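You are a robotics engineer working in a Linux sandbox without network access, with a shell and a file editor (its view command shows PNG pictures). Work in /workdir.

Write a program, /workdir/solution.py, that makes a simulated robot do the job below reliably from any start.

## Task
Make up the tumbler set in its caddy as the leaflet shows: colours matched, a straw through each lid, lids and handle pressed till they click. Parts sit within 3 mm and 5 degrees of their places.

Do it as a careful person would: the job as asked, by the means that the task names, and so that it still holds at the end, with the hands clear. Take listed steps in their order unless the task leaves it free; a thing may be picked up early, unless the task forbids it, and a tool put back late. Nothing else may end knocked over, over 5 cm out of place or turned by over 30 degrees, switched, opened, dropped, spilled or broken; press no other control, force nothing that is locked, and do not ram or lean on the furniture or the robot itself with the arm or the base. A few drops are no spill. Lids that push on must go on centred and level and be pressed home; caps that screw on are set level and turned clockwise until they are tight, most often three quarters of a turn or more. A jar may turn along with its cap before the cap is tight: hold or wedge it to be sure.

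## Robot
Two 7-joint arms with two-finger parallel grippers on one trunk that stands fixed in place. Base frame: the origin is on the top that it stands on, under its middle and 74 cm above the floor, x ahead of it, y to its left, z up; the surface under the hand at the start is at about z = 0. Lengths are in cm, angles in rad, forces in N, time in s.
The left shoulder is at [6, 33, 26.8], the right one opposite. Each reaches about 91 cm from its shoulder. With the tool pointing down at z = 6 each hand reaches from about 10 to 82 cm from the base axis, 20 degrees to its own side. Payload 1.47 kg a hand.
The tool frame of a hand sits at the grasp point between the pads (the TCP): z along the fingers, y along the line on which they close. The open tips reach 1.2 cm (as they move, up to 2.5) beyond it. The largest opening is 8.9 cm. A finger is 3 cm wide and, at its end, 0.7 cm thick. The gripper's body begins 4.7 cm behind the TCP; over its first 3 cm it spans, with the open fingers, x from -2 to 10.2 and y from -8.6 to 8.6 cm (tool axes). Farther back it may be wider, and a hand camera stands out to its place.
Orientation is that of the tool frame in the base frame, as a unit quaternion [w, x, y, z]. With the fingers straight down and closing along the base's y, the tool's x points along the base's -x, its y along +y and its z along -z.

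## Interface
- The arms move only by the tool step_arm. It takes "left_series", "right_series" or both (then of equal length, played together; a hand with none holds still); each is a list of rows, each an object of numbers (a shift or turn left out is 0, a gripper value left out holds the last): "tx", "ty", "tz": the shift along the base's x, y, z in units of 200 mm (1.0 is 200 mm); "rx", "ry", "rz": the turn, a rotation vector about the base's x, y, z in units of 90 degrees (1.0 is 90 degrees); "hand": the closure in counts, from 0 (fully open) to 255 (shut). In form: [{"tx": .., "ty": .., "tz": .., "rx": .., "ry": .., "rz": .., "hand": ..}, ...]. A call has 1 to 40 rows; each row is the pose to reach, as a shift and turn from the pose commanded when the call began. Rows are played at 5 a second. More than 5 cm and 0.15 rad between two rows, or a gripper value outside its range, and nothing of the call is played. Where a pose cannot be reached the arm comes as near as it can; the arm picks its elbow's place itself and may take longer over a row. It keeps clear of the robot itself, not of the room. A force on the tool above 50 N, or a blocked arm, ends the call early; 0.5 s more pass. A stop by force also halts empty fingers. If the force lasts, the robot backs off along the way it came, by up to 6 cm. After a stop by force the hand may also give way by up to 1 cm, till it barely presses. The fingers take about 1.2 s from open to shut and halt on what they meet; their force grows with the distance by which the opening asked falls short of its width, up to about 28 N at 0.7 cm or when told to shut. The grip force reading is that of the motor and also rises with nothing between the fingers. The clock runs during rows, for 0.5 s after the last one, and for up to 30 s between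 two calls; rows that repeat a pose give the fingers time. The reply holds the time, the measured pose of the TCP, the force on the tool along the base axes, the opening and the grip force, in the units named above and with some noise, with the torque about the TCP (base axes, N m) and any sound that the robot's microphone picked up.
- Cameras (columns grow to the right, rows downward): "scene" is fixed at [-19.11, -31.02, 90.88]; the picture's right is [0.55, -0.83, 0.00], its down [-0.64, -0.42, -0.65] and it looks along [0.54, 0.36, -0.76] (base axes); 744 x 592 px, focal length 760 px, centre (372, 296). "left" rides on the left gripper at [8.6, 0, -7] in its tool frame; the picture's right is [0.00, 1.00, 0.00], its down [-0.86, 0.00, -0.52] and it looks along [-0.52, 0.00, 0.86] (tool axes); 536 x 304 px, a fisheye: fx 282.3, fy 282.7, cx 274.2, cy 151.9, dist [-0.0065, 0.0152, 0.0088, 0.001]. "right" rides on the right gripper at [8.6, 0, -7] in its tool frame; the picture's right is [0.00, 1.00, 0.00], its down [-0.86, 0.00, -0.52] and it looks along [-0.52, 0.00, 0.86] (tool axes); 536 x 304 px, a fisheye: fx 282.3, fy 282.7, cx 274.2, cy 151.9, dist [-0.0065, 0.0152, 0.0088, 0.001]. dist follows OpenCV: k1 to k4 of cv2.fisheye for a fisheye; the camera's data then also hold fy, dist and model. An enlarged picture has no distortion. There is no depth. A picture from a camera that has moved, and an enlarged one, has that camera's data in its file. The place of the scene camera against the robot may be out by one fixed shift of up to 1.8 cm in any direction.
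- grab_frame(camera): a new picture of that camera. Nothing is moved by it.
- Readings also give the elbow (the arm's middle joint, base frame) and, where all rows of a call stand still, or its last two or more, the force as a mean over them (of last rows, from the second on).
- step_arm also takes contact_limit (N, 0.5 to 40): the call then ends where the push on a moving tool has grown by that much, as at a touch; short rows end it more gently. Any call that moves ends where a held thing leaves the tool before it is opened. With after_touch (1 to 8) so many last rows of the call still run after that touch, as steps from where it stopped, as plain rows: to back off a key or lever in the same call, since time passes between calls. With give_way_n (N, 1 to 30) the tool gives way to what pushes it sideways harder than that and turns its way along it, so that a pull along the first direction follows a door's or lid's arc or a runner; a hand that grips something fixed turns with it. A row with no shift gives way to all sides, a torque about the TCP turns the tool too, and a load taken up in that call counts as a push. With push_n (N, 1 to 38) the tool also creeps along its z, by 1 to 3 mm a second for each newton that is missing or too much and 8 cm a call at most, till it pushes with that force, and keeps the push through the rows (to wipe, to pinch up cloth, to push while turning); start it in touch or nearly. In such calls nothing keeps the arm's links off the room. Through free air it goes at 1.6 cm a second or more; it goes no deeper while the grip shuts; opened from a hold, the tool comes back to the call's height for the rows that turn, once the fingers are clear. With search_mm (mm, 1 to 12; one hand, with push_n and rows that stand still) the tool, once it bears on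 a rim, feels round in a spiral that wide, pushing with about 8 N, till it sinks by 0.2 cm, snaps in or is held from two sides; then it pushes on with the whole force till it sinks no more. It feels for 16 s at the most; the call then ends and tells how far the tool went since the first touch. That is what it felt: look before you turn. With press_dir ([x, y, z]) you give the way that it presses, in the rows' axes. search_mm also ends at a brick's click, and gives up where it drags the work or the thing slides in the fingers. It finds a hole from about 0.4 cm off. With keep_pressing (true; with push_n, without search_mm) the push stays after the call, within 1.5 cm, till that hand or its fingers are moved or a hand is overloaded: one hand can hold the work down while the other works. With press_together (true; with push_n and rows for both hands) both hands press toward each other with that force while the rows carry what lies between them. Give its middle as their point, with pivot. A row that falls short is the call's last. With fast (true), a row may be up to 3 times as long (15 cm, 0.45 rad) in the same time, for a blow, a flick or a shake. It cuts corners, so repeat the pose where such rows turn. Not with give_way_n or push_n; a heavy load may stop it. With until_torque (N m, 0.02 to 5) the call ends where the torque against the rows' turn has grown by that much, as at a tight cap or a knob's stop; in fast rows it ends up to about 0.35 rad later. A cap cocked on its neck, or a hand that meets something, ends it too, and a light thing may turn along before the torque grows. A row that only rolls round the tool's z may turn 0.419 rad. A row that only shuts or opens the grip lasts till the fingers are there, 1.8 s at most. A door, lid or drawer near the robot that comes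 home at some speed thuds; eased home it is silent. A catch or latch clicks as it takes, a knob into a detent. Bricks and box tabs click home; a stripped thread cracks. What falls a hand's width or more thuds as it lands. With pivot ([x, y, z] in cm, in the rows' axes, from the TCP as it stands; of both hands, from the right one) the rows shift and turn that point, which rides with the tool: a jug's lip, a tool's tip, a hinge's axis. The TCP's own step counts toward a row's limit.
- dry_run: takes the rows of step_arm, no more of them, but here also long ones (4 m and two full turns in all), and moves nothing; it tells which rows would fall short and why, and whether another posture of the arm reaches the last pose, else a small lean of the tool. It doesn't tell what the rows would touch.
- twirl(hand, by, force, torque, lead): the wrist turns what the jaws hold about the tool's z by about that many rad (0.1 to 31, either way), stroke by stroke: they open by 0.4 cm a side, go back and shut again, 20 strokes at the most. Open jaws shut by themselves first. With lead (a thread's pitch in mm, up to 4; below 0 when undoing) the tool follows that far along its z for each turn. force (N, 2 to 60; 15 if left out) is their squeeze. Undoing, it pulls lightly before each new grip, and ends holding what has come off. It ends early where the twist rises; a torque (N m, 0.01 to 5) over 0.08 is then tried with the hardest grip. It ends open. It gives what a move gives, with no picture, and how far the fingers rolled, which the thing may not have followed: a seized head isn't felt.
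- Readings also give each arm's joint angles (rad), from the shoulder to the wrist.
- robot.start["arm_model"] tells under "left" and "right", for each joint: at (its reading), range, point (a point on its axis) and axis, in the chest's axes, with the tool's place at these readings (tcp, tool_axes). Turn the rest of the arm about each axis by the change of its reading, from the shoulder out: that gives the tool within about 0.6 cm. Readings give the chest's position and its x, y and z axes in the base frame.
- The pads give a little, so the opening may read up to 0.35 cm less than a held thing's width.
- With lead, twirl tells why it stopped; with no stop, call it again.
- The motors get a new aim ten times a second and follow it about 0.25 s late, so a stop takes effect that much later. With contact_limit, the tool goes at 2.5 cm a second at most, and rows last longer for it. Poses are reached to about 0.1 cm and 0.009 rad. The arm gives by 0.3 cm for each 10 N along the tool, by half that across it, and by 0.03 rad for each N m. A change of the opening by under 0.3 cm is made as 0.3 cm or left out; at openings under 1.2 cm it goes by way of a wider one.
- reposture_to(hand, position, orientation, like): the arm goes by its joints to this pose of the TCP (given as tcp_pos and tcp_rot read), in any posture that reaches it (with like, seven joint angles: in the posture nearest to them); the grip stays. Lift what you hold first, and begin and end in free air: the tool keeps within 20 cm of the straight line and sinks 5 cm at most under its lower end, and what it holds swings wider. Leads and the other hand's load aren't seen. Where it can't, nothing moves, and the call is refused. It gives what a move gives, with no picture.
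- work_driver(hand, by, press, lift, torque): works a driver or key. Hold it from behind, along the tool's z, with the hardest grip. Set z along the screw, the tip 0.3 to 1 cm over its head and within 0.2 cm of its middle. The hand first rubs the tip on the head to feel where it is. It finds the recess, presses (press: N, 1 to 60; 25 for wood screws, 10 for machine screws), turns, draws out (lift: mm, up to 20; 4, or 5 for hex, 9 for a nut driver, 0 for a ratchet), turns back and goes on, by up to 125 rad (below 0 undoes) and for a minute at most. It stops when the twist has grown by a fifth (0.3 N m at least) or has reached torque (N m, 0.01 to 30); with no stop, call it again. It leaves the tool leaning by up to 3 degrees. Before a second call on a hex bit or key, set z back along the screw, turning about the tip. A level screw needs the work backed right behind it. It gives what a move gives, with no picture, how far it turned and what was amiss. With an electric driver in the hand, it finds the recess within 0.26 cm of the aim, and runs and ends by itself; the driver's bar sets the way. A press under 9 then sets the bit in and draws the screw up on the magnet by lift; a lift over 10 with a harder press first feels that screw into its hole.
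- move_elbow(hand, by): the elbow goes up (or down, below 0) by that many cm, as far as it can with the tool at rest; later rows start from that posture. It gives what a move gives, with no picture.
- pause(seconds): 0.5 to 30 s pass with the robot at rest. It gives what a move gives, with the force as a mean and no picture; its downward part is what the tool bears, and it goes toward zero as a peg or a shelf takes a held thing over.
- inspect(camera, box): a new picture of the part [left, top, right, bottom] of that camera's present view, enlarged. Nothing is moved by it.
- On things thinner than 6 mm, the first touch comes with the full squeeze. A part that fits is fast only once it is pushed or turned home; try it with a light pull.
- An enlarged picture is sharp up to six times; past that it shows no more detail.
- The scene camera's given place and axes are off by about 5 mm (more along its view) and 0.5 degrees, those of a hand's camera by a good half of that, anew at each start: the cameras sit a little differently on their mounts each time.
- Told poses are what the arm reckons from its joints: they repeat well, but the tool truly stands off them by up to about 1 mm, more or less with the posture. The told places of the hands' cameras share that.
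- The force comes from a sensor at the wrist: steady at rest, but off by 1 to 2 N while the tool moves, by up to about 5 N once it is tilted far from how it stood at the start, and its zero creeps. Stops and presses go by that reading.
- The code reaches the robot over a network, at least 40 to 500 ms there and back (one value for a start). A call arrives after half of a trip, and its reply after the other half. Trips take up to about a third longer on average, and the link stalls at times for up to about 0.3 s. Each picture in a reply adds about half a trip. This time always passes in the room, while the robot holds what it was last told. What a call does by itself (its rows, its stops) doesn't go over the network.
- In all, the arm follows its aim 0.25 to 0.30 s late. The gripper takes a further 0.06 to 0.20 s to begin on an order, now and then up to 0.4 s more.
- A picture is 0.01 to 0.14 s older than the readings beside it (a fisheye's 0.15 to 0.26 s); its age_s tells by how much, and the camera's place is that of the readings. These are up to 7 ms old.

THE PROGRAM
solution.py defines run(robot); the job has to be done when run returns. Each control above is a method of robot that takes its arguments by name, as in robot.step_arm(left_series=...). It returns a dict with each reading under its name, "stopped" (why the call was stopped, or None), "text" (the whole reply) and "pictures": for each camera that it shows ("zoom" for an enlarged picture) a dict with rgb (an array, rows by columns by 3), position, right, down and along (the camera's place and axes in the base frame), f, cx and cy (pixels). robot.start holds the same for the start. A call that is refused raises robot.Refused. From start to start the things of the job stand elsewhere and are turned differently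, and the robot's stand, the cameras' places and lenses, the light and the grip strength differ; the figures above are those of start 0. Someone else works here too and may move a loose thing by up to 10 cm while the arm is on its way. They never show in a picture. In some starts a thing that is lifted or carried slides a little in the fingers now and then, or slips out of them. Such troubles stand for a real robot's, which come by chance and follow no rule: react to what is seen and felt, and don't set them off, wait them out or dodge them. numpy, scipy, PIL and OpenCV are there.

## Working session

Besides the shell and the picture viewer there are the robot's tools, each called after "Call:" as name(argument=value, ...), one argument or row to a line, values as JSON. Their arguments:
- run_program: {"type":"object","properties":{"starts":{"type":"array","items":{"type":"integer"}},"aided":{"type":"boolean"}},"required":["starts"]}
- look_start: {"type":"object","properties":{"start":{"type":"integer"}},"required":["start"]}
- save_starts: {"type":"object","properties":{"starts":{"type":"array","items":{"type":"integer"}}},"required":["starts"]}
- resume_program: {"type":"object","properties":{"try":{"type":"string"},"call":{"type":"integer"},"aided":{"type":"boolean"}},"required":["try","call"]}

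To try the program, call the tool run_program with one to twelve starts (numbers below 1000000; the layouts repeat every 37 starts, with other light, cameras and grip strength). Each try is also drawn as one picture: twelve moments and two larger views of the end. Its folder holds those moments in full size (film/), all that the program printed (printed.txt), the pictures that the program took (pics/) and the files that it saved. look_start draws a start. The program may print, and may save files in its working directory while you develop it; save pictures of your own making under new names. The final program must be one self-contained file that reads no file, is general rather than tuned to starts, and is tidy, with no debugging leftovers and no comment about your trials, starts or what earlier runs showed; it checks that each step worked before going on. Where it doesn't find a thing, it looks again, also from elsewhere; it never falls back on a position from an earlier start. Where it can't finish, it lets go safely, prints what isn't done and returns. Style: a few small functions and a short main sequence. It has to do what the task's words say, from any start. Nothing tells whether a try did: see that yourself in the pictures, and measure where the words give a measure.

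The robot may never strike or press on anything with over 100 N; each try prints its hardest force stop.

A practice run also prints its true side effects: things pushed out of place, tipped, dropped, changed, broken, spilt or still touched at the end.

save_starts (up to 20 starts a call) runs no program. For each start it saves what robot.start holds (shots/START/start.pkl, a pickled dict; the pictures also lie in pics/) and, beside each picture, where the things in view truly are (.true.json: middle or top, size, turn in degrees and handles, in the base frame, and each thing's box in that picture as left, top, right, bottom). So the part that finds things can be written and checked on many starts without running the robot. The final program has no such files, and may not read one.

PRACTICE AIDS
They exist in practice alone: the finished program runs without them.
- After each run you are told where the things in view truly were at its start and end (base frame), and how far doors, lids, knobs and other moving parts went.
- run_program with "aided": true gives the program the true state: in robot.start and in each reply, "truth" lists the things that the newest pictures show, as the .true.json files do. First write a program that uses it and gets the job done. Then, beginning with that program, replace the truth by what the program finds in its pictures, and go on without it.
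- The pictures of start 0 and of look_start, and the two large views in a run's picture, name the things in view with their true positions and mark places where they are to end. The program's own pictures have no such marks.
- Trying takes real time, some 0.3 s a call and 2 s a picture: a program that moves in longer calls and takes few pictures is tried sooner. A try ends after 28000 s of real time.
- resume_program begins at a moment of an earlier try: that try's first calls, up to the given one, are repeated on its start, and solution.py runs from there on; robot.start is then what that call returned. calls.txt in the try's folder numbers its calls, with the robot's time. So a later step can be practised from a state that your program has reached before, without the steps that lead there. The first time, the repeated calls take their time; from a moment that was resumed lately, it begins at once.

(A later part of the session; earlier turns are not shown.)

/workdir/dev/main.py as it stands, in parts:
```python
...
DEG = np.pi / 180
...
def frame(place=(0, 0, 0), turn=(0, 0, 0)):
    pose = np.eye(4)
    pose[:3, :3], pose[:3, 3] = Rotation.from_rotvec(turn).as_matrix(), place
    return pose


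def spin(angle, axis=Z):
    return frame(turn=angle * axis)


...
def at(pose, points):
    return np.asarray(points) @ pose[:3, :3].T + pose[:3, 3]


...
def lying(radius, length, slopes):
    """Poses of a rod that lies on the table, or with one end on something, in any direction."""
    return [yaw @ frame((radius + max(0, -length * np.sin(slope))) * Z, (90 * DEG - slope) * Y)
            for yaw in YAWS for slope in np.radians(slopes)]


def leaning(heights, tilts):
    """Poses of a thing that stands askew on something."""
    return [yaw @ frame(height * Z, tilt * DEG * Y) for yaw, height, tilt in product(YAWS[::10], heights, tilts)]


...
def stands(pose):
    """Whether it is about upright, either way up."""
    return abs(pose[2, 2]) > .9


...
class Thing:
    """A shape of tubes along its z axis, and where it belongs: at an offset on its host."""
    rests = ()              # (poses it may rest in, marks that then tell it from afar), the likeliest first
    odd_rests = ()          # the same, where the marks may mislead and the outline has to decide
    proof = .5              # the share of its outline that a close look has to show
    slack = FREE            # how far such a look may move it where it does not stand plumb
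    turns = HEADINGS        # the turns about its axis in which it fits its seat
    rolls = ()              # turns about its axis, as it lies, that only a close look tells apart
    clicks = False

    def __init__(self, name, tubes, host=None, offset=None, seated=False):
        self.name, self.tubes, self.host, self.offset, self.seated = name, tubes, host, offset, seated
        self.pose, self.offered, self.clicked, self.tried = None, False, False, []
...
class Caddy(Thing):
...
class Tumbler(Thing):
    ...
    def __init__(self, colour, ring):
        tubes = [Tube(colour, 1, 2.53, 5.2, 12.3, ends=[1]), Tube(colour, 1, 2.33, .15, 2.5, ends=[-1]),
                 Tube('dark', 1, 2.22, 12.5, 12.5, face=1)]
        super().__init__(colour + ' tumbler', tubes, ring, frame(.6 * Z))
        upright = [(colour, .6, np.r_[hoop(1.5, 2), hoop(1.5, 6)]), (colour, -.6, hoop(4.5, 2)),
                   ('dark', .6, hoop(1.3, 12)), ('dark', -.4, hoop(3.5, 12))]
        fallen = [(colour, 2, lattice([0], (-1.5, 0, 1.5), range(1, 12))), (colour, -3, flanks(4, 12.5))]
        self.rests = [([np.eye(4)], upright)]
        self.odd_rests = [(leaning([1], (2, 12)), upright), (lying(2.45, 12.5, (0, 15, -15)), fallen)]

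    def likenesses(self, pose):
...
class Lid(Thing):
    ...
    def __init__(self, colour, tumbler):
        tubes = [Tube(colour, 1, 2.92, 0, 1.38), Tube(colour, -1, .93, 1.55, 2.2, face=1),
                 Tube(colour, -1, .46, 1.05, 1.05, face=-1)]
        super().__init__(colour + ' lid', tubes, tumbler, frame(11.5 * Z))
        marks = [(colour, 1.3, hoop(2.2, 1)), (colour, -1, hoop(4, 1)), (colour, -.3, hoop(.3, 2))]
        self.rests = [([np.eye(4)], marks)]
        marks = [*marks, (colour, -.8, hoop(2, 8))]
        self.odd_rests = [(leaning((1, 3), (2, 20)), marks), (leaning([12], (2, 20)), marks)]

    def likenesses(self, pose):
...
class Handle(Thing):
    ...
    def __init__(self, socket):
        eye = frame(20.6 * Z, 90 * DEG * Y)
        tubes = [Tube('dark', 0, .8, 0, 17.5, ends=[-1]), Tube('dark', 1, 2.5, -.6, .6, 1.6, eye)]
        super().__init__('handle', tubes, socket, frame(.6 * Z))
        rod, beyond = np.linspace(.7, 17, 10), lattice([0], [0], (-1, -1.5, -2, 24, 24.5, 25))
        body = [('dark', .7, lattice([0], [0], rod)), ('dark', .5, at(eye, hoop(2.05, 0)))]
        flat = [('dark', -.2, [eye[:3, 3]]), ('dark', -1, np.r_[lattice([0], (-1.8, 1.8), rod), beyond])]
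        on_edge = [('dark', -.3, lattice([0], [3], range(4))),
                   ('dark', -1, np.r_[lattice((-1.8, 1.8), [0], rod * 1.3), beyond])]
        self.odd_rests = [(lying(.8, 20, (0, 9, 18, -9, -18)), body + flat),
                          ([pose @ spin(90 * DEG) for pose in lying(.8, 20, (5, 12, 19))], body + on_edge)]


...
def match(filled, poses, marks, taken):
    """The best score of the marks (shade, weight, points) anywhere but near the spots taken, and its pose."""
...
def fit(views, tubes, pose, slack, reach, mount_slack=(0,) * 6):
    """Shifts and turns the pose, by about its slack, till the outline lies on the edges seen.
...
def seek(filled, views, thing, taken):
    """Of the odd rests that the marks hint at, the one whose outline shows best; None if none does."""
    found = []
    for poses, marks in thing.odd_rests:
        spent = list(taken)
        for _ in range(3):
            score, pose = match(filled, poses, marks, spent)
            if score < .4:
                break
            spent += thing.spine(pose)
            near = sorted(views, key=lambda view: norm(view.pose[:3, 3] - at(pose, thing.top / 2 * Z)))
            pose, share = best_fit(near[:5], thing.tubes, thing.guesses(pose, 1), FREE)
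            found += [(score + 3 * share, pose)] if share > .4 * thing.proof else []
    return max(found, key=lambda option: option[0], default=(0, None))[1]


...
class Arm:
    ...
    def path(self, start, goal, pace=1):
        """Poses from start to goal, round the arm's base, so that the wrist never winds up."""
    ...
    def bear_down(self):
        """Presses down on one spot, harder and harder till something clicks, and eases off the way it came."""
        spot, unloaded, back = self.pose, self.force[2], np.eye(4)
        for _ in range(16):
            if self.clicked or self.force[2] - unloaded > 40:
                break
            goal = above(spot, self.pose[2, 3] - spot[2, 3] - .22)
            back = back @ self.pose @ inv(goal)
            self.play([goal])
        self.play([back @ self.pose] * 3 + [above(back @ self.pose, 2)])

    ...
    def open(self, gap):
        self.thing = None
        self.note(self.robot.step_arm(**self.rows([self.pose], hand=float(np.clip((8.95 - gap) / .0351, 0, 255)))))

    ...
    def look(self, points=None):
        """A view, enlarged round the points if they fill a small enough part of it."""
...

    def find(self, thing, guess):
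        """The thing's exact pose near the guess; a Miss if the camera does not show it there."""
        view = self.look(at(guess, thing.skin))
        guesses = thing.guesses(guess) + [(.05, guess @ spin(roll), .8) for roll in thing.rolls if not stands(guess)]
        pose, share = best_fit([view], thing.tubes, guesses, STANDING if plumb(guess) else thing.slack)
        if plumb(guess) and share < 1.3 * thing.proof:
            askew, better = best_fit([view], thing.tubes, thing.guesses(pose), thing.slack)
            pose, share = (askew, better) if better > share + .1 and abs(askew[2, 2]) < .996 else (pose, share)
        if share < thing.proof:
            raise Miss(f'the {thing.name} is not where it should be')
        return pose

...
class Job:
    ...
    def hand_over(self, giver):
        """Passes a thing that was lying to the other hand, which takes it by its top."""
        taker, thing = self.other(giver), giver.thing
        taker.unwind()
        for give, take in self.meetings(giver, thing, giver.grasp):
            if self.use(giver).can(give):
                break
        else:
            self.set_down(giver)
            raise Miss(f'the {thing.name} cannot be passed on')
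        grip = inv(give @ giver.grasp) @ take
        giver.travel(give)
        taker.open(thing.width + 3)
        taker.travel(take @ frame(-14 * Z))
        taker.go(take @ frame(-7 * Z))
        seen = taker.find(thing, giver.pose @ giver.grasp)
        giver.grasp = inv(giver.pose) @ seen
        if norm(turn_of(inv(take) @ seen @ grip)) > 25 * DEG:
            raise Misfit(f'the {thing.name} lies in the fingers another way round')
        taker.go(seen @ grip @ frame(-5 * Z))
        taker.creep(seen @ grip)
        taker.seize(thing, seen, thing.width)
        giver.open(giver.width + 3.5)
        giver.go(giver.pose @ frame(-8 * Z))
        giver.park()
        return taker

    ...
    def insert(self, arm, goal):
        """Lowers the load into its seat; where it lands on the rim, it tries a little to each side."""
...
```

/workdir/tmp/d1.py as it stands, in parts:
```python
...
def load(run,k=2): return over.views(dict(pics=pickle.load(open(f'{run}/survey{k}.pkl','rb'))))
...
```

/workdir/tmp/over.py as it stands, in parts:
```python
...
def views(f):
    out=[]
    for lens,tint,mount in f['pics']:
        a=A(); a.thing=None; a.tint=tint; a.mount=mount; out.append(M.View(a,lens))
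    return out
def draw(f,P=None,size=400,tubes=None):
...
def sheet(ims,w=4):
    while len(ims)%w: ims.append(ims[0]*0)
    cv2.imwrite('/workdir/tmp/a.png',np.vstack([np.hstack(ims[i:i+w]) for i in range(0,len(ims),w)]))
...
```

View /workdir/tmp/a.png

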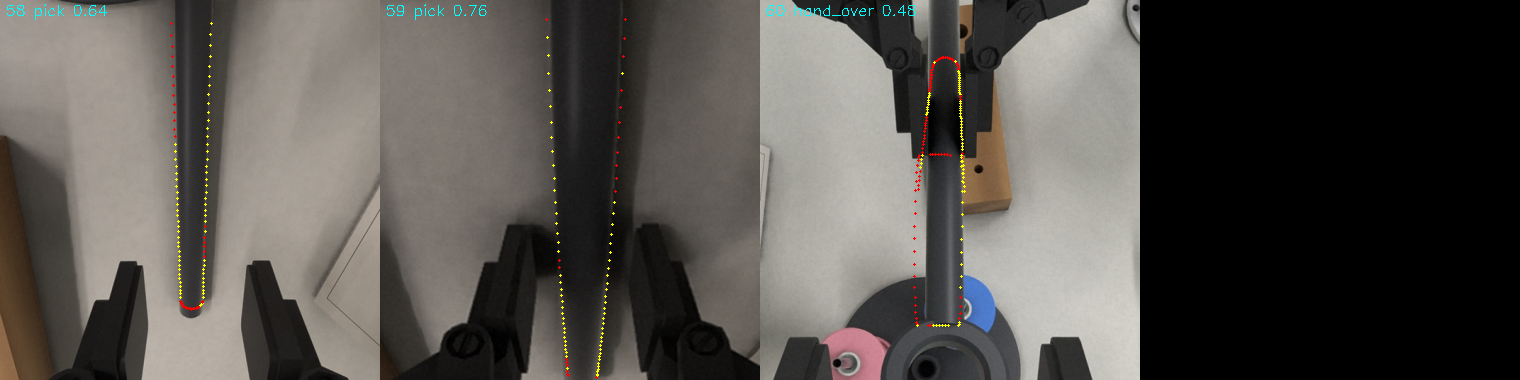

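```bash
cd /workdir && python tmp/d30.py -v 042_start57:1 042_start75:1 042_start38:1 042_start112:1 042_start72:1 040_start75:1 037_start1:1 040_start94:1 039_start56:1 039_start59:1 039_start67:1 040_start82:1 | cut -c1-260
```

```text
042_start57 1 t13 [42.3 -7.8  1.7] ax[-0.2  1.   0.1] roll90 | [42.1, -7.6, 1.0] y-168 t89
     0.80/0.41@[42.2_-7.7__0.6],r0 0.53/0.13@[42.4_-4.1__1.5],r0 0.44/0.12@[41.8_-5.4__1.1],r0 0.68/0.48@[42.3_-7.8__1.7],r90 0.51/0.23@[42.1_-6.3__3.9],r85 0.51/0.31@[55.5_-0.4__1.1],r90
042_start75 1 t13 [ 33.9 -26.1   4.3] ax[-0.9 -0.2  0.3] roll83 | [33.9, -26.3, 4.3] y149 t72
     0.80/0.24@[_33.9_-26.1___4.3],r0 0.48/0.06@[_32.1_-19.8___0.5],r0 0.46/0.18@[53.8__5.8__2.4],r0 0.88/0.44@[_33.9_-26.1___4.3],r83 0.54/0.14@[_34.__-27.8___0.9],r89 0.50/0.28@[53.1__6.2__1.3],r90
042_start38 1 t15 [ 34.  -26.3   4.2] ax[-0.9 -0.2  0.3] roll83 | [33.8, -26.3, 4.3] y149 t72
     0.80/0.24@[_34.__-26.2___4.3],r1 0.46/0.19@[54.___5.7__2.7],r0 0.46/0.05@[_32.2_-19.8___1.2],r0 0.86/0.42@[_34.__-26.3___4.2],r83 0.54/0.13@[_34.1_-27.9___1.4],r90 0.52/0.26@[53.___5.9__1.8],r90
042_start112 1 t13 [ 33.7 -26.4   4. ] ax[-0.9 -0.2  0.3] roll85 | [33.8, -26.3, 4.3] y149 t72
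     0.82/0.25@[_33.7_-26.4___4.1],r0 0.47/0.06@[_31.__-21.____2.7],r1 0.46/0.22@[54.8__5.7__2.2],r0 0.85/0.43@[_33.7_-26.4___4._],r85 0.53/0.12@[_32.9_-28.4___1.4],r89 0.51/0.26@[53.5__6.1__1.5],r90
042_start72 1 t15 [ 36.5 -13.1   1. ] ax[ 0.9 -0.5 -0. ] roll0 | [36.4, -12.9, 1.1] y63 t92
     0.81/0.54@[_36.5_-13.1___1._],r0 0.69/0.32@[_39.7_-24.8___1.8],r0 0.52/0.13@[53.1_-6.4__2.3],r0 0.61/0.39@[_36.6_-13.1___1.2],r90 0.57/0.34@[_34.__-11.7___0.9],r89 0.49/0.35@[_32.1_-10.8___1._],r88
040_start75 1 t14 [ 33.9 -26.1   4.2] ax[-0.9 -0.2  0.3] roll81 | [33.9, -26.3, 4.3] y149 t72
     0.81/0.26@[_33.9_-26.1___4.3],r0 0.49/0.04@[_32.__-20.4___1.1],r0 0.47/0.21@[53.5__5.8__2._],r0 0.87/0.40@[_33.9_-26.1___4.2],r81 0.57/0.23@[_33.7_-27.4___1.6],r88 0.50/0.23@[53.___6.1__1.4],r90
037_start1 1 t14 [ 33.9 -26.2   4.2] ax[-0.9 -0.2  0.3] roll84 | [33.8, -26.3, 4.3] y149 t72
     0.80/0.24@[_33.9_-26.1___4.3],r0 0.45/0.23@[54.___5.5__2.5],r0 0.44/0.04@[_31.__-16.3___2._],r0 0.83/0.40@[_33.9_-26.2___4.2],r84 0.55/0.13@[_34.__-27.7___1.3],r89 0.47/0.07@[_31.3_-17.1___2.1],r90
040_start94 1 t12 [42.1 -7.5  1. ] ax[-0.2  1.   0. ] roll90 | [42.1, -7.6, 1.0] y-168 t89
     0.78/0.21@[42.9_-7.3__0.5],r0 0.51/0.10@[42.2_-3.7__1.4],r0 0.47/0.09@[42.__-6.2__1.8],r0 0.69/0.44@[42.1_-7.5__1._],r90 0.56/0.20@[41.7_-6.7__2.7],r86 0.50/0.28@[54.9_-1.7__1.8],r90
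039_start56 1 t13 [ 43.5 -22.    0.4] ax[-0.1  1.   0. ] roll0 | [43.8, -22.0, 0.8] y-176 t90
     0.99/0.44@[_43.5_-22.____0.4],r0 0.50/0.15@[_36.5_-23.7___1.4],r0 0.48/0.31@[_49.6_-18.6___2.9],r1 0.76/0.32@[_43.5_-22.____0.5],r90 0.53/0.21@[_37.__-24.4___4.3],r90 0.45/0.12@[_42.3_-13.7___1.7],r88
039_start59 1 t13 [ 18.7 -14.6   0.5] ax[ 0.4 -0.9 -0. ] roll1 | [18.8, -14.5, 0.8] y26 t90
     1.01/0.55@[_18.7_-14.6___0.5],r1 0.45/0.09@[_19.__-13.4___3.1],r1 0.45/0.23@[56.2__8.7__2.4],r0 0.81/0.45@[_18.7_-14.6___0.5],r90 0.49/0.25@[55.3__8.6__1.6],r90 0.42/0.25@[_37.1_-15.____3.8],r88
039_start67 1 t12 [ 15.8 -13.8   0.6] ax[-0.9  0.4 -0. ] roll1 | [15.8, -13.8, 0.8] y-112 t90
     0.96/0.55@[_15.8_-13.8___0.6],r1 0.46/0.11@[_17.__-13.3___2.7],r0 0.45/0.06@[_38.1_-15.5___2.3],r0 0.83/0.51@[_15.8_-13.8___0.6],r90 0.52/0.15@[_15.7_-14.9___1.7],r90 0.44/0.19@[56.4__7.9__1.2],r90
040_start82 1 t11 [ 28.2 -10.2   0.7] ax[ 0. -1. -0.] roll1 | [28.1, -10.2, 0.8] y1 t90
     0.99/0.54@[_28.2_-10.2___0.7],r1 0.47/0.32@[_29.6_-10.7___3.6],r0 0.46/0.12@[28.3_-7.___0.8],r0 0.82/0.44@[_28.2_-10.2___0.8],r90 0.60/0.36@[28.1_-6.3__0.8],r88 0.47/0.24@[56.___3.___0.1],r90
```

```bash
cd /workdir && python - <<'E'
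p='dev/main.py'; s=open(p).read()
def rep(a,b):
    global s
    assert s.count(a)==1,(s.count(a),a); s=s.replace(a,b)
rep('''    odd_rests = ()          # the same, where the marks may mislead and the outline has to decide
''','''    odd_rests = ()          # groups of such, where the marks may mislead and the outline has to decide
''')
rep('''        self.odd_rests = [(leaning([1], (2, 12)), upright), (lying(2.45, 12.5, (0, 15, -15)), fallen)]
''','''        self.odd_rests = [(leaning([1], (2, 12)), upright)], [(lying(2.45, 12.5, (0, 15, -15)), fallen)]
''')
rep('''        self.odd_rests = [(leaning((1, 3), (2, 20)), marks), (leaning([12], (2, 20)), marks)]
''','''        self.odd_rests = [(leaning((1, 3), (2, 20)), marks)], [(leaning([12], (2, 20)), marks)]
''')
rep('''        self.odd_rests = [(lying(.8, 20, (0, 9, 18, -9, -18)), body + flat),
                          ([pose @ spin(90 * DEG) for pose in lying(.8, 20, (5, 12, 19))], body + on_edge)]
''','''        self.odd_rests = [[(lying(.8, 20, (0, 9, 18, -9, -18)), body + flat),
                           ([pose @ spin(90 * DEG) for pose in lying(.8, 20, (5, 12, 19))], body + on_edge)]]
''')
rep('''    for poses, marks in thing.odd_rests:
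        spent = list(taken)
        for _ in range(3):
            score, pose = match(filled, poses, marks, spent)
''','''    for rests in thing.odd_rests:
        spent = list(taken)
        for _ in range(3):
            score, pose = max((match(filled, *rest, spent) for rest in rests), key=lambda option: option[0])
''')
rep('''    def find(self, thing, guess):
        """The thing's exact pose near the guess; a Miss if the camera does not show it there."""
        view = self.look(at(guess, thing.skin))
        guesses = thing.guesses(guess) + [(.05, guess @ spin(roll), .8) for roll in thing.rolls if not stands(guess)]
''','''    def find(self, thing, guess, others=()):
        """The thing's exact pose near the guess or one of the others; a Miss if the camera does not show it there."""
        view = self.look(at(guess, thing.skin))
        rolled = [guess @ spin(roll) for roll in thing.rolls if not stands(guess)]
        guesses = thing.guesses(guess) + [(.05, pose, .8) for pose in (*rolled, *others)]
''')
rep('''        seen = taker.find(thing, giver.pose @ giver.grasp)
''','''        swung = [giver.pose @ frame(Z, swing * Y) @ frame(-Z) @ giver.grasp for swing in SWINGS]
        seen = taker.find(thing, giver.pose @ giver.grasp, swung)
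''')
rep('''PECKS =''','''SWINGS = np.radians([5, -5, 10, -10, 15, -15, 20, -20, 25, -25, 30, -30])    # of a load between the pads
PECKS =''')
rep('''            if self.clicked or self.force[2] - unloaded > 40:
''','''            if self.force[2] - unloaded > (10 if self.clicked else 40):
''')
open(p,'w').write(s)
E
awk 'length>120' dev/main.py
python tmp/d30.py 042_start57:1 042_start75:1 042_start112:1 042_start72:1 040_start75:5 040_start75:9 037_start1:1 040_start94:1 039_start56:1 039_start59:1 039_start67:1 040_start82:1 | cut -c1-260
cat > tmp/d33.py <<'E'
import sys,glob,numpy as np,pickle
sys.path.insert(0,'/workdir/dev'); sys.path.insert(0,'/workdir/tmp'); import main as M, over
np.set_printoptions(precision=2,suppress=True,linewidth=170)
H=M.Handle(M.Caddy().socket)
f=[f for f in pickle.load(open('runs/042_start57/fits.pkl','rb')) if f['n']==60][0]
V=over.views(f); P=f['pose'][0][1]; ims=[]
# pivot: 9.24 cm along the rod, about the thing's own x (the giver's closing axis for an eye on edge)
res=[]
for roll in (0,90):
  for sw in range(-30,31,5):
    G=P@M.frame(9.24*M.Z,sw*M.DEG*M.X)@M.frame(-9.24*M.Z)@M.spin(roll*M.DEG)
    Q,q=M.fit(V,H.tubes,G,H.slack,.8); res.append((q,roll,sw,Q))
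res.sort(key=lambda r:-r[0]); print([(round(q,2),r,s) for q,r,s,_ in res[:8]])
over.sheet([over.draw(f,Q,size=380)[0] for *_,Q in res[:4]],4)
E
python tmp/d33.py
```

```text
042_start57 1 t14 [42.2 -7.7  0.6] ax[-0.2  1.   0. ] roll0 | [42.1, -7.6, 1.0] y-168 t89
042_start75 1 t13 [ 33.9 -26.1   4.3] ax[-0.9 -0.2  0.3] roll83 | [33.9, -26.3, 4.3] y149 t72
042_start112 1 t10 [ 33.7 -26.4   4. ] ax[-0.9 -0.2  0.3] roll85 | [33.8, -26.3, 4.3] y149 t72
042_start72 1 t13 [ 36.5 -13.1   1. ] ax[ 0.9 -0.5 -0. ] roll0 | [36.4, -12.9, 1.1] y63 t92
040_start75 5 t11 [17.9 -4.6  1.6] ax[-1.   0.   0.1] roll89 | [17.9, -4.7, 1.7] y179 t85
040_start75 9 t13 [15.1 -5.   1.8] ax[-0.7 -0.7  0.1] roll90 | [15.1, -5.1, 1.7] y-134 t85
037_start1 1 t13 [ 33.9 -26.2   4.2] ax[-0.9 -0.2  0.3] roll84 | [33.8, -26.3, 4.3] y149 t72
040_start94 1 t11 [42.9 -7.3  0.5] ax[-0.2  1.   0. ] roll0 | [42.1, -7.6, 1.0] y-168 t89
039_start56 1 t12 [ 43.5 -22.    0.4] ax[-0.1  1.   0. ] roll0 | [43.8, -22.0, 0.8] y-176 t90
039_start59 1 t12 [ 18.7 -14.6   0.5] ax[ 0.4 -0.9 -0. ] roll1 | [18.8, -14.5, 0.8] y26 t90
039_start67 1 t11 [ 15.8 -13.8   0.6] ax[-0.9  0.4 -0. ] roll1 | [15.8, -13.8, 0.8] y-112 t90
040_start82 1 t9 [ 28.2 -10.2   0.7] ax[ 0. -1. -0.] roll1 | [28.1, -10.2, 0.8] y1 t90
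[(np.float64(0.61), 0, 20), (np.float64(0.6), 0, 25), (np.float64(0.58), 90, 30), (np.float64(0.56), 0, 30), (np.float64(0.54), 0, 15), (np.float64(0.54), 0, -25), (np.float64(0.47), 90, 25), (np.float64(0.47), 0, 10)]
```

View /workdir/tmp/a.png

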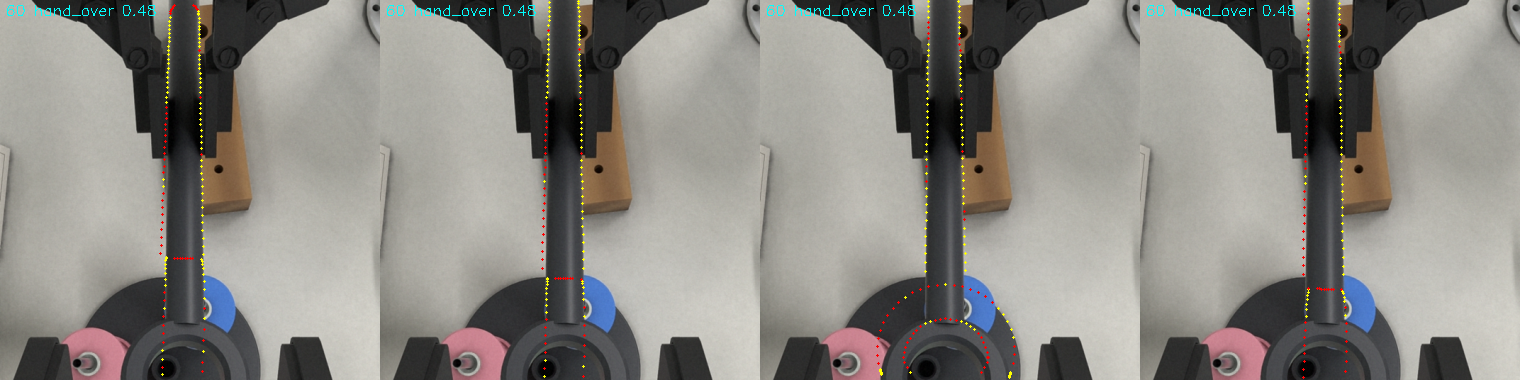

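```bash
cd /workdir && cat > tmp/d34.py <<'E'
import sys,glob,numpy as np,pickle
sys.path.insert(0,'/workdir/dev'); sys.path.insert(0,'/workdir/tmp'); import main as M, over
from multiprocessing import Pool
np.set_printoptions(precision=2,suppress=True,linewidth=170)
H=M.Handle(M.Caddy().socket)
def one(run):
    F=[f for f in pickle.load(open(run+'/fits.pkl','rb')) if f['who']=='hand_over' and f['tubes'][0][2]==.8]
    if not F: return run
    f=F[-1]; V=over.views(f); P=f['pose'][0][1]
    ax=M.X if run[-2:] in('75','38','12') else M.Y
    qs=[]; ds=[]
    for sw in range(-30,31,5):
        Q,q=M.fit(V,H.tubes,P@M.frame(9.24*M.Z,sw*M.DEG*ax)@M.frame(-9.24*M.Z),H.slack,.8); qs.append(q)
    return '%s %.2f %s'%(run[5:],f['q'],np.array(qs))
print('\n'.join(Pool(4).map(one,sorted(glob.glob('runs/042*')+glob.glob('runs/040_start[389]*')+glob.glob('runs/039_start[56]*')))))
E
python tmp/d34.py
```

```text
039_start52 0.77 [0.2  0.2  0.21 0.21 0.23 0.73 0.76 0.2  0.1  0.13 0.15 0.12 0.12]
039_start56 0.69 [0.26 0.2  0.25 0.26 0.22 0.29 0.69 0.68 0.13 0.14 0.12 0.1  0.14]
039_start58 0.65 [0.23 0.18 0.19 0.18 0.17 0.25 0.65 0.26 0.15 0.16 0.13 0.11 0.15]
039_start59 0.70 [0.22 0.19 0.22 0.27 0.18 0.71 0.71 0.33 0.15 0.14 0.12 0.15 0.1 ]
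039_start66 0.70 [0.16 0.22 0.23 0.26 0.21 0.7  0.7  0.3  0.2  0.29 0.24 0.21 0.18]
039_start67 0.79 [0.21 0.16 0.18 0.22 0.19 0.52 0.79 0.78 0.18 0.19 0.19 0.21 0.2 ]
040_start37 0.71 [0.26 0.22 0.27 0.33 0.28 0.7  0.71 0.7  0.18 0.23 0.2  0.2  0.15]
040_start39 0.79 [0.1  0.15 0.11 0.15 0.18 0.72 0.79 0.8  0.14 0.12 0.17 0.17 0.17]
040_start82 0.63 [0.21 0.19 0.16 0.18 0.17 0.56 0.63 0.27 0.17 0.14 0.12 0.14 0.11]
040_start88 0.83 [0.28 0.24 0.24 0.23 0.17 0.83 0.83 0.73 0.15 0.21 0.19 0.19 0.17]
040_start94 0.70 [0.16 0.17 0.16 0.19 0.19 0.71 0.69 0.24 0.14 0.09 0.11 0.15 0.1 ]
040_start98 0.72 [0.22 0.2  0.2  0.26 0.16 0.72 0.74 0.27 0.18 0.18 0.17 0.16 0.14]
042_start112 0.58 [0.37 0.33 0.57 0.55 0.62 0.55 0.55 0.38 0.38 0.35 0.28 0.34 0.31]
042_start38 0.61 [0.28 0.47 0.31 0.54 0.5  0.54 0.58 0.54 0.4  0.44 0.31 0.3  0.31]
042_start57 0.72 [0.22 0.18 0.16 0.21 0.23 0.56 0.73 0.68 0.23 0.21 0.18 0.16 0.2 ]
042_start72 0.61 [0.11 0.16 0.17 0.22 0.23 0.38 0.61 0.3  0.19 0.21 0.14 0.14 0.2 ]
042_start75 0.62 [0.33 0.4  0.48 0.43 0.47 0.52 0.52 0.46 0.3  0.42 0.36 0.39 0.27]
```

```bash
cd /workdir && python - <<'E'
p='dev/main.py'; s=open(p).read()
def rep(a,b):
    global s
    assert s.count(a)==1,(s.count(a),a); s=s.replace(a,b)
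rep('''        rolled = [guess @ spin(roll) for roll in thing.rolls if not stands(guess)]
        guesses = thing.guesses(guess) + [(.05, pose, .8) for pose in (*rolled, *others)]
''','''        guesses = thing.guesses(guess) + [(.15, pose, .8) for pose in others]
        guesses += [(.05, guess @ spin(roll), .8) for roll in thing.rolls if not stands(guess)]
''')
open(p,'w').write(s)
E
python -c "import sys; sys.path.insert(0,'dev'); import main"
```

```text
(no output)
```

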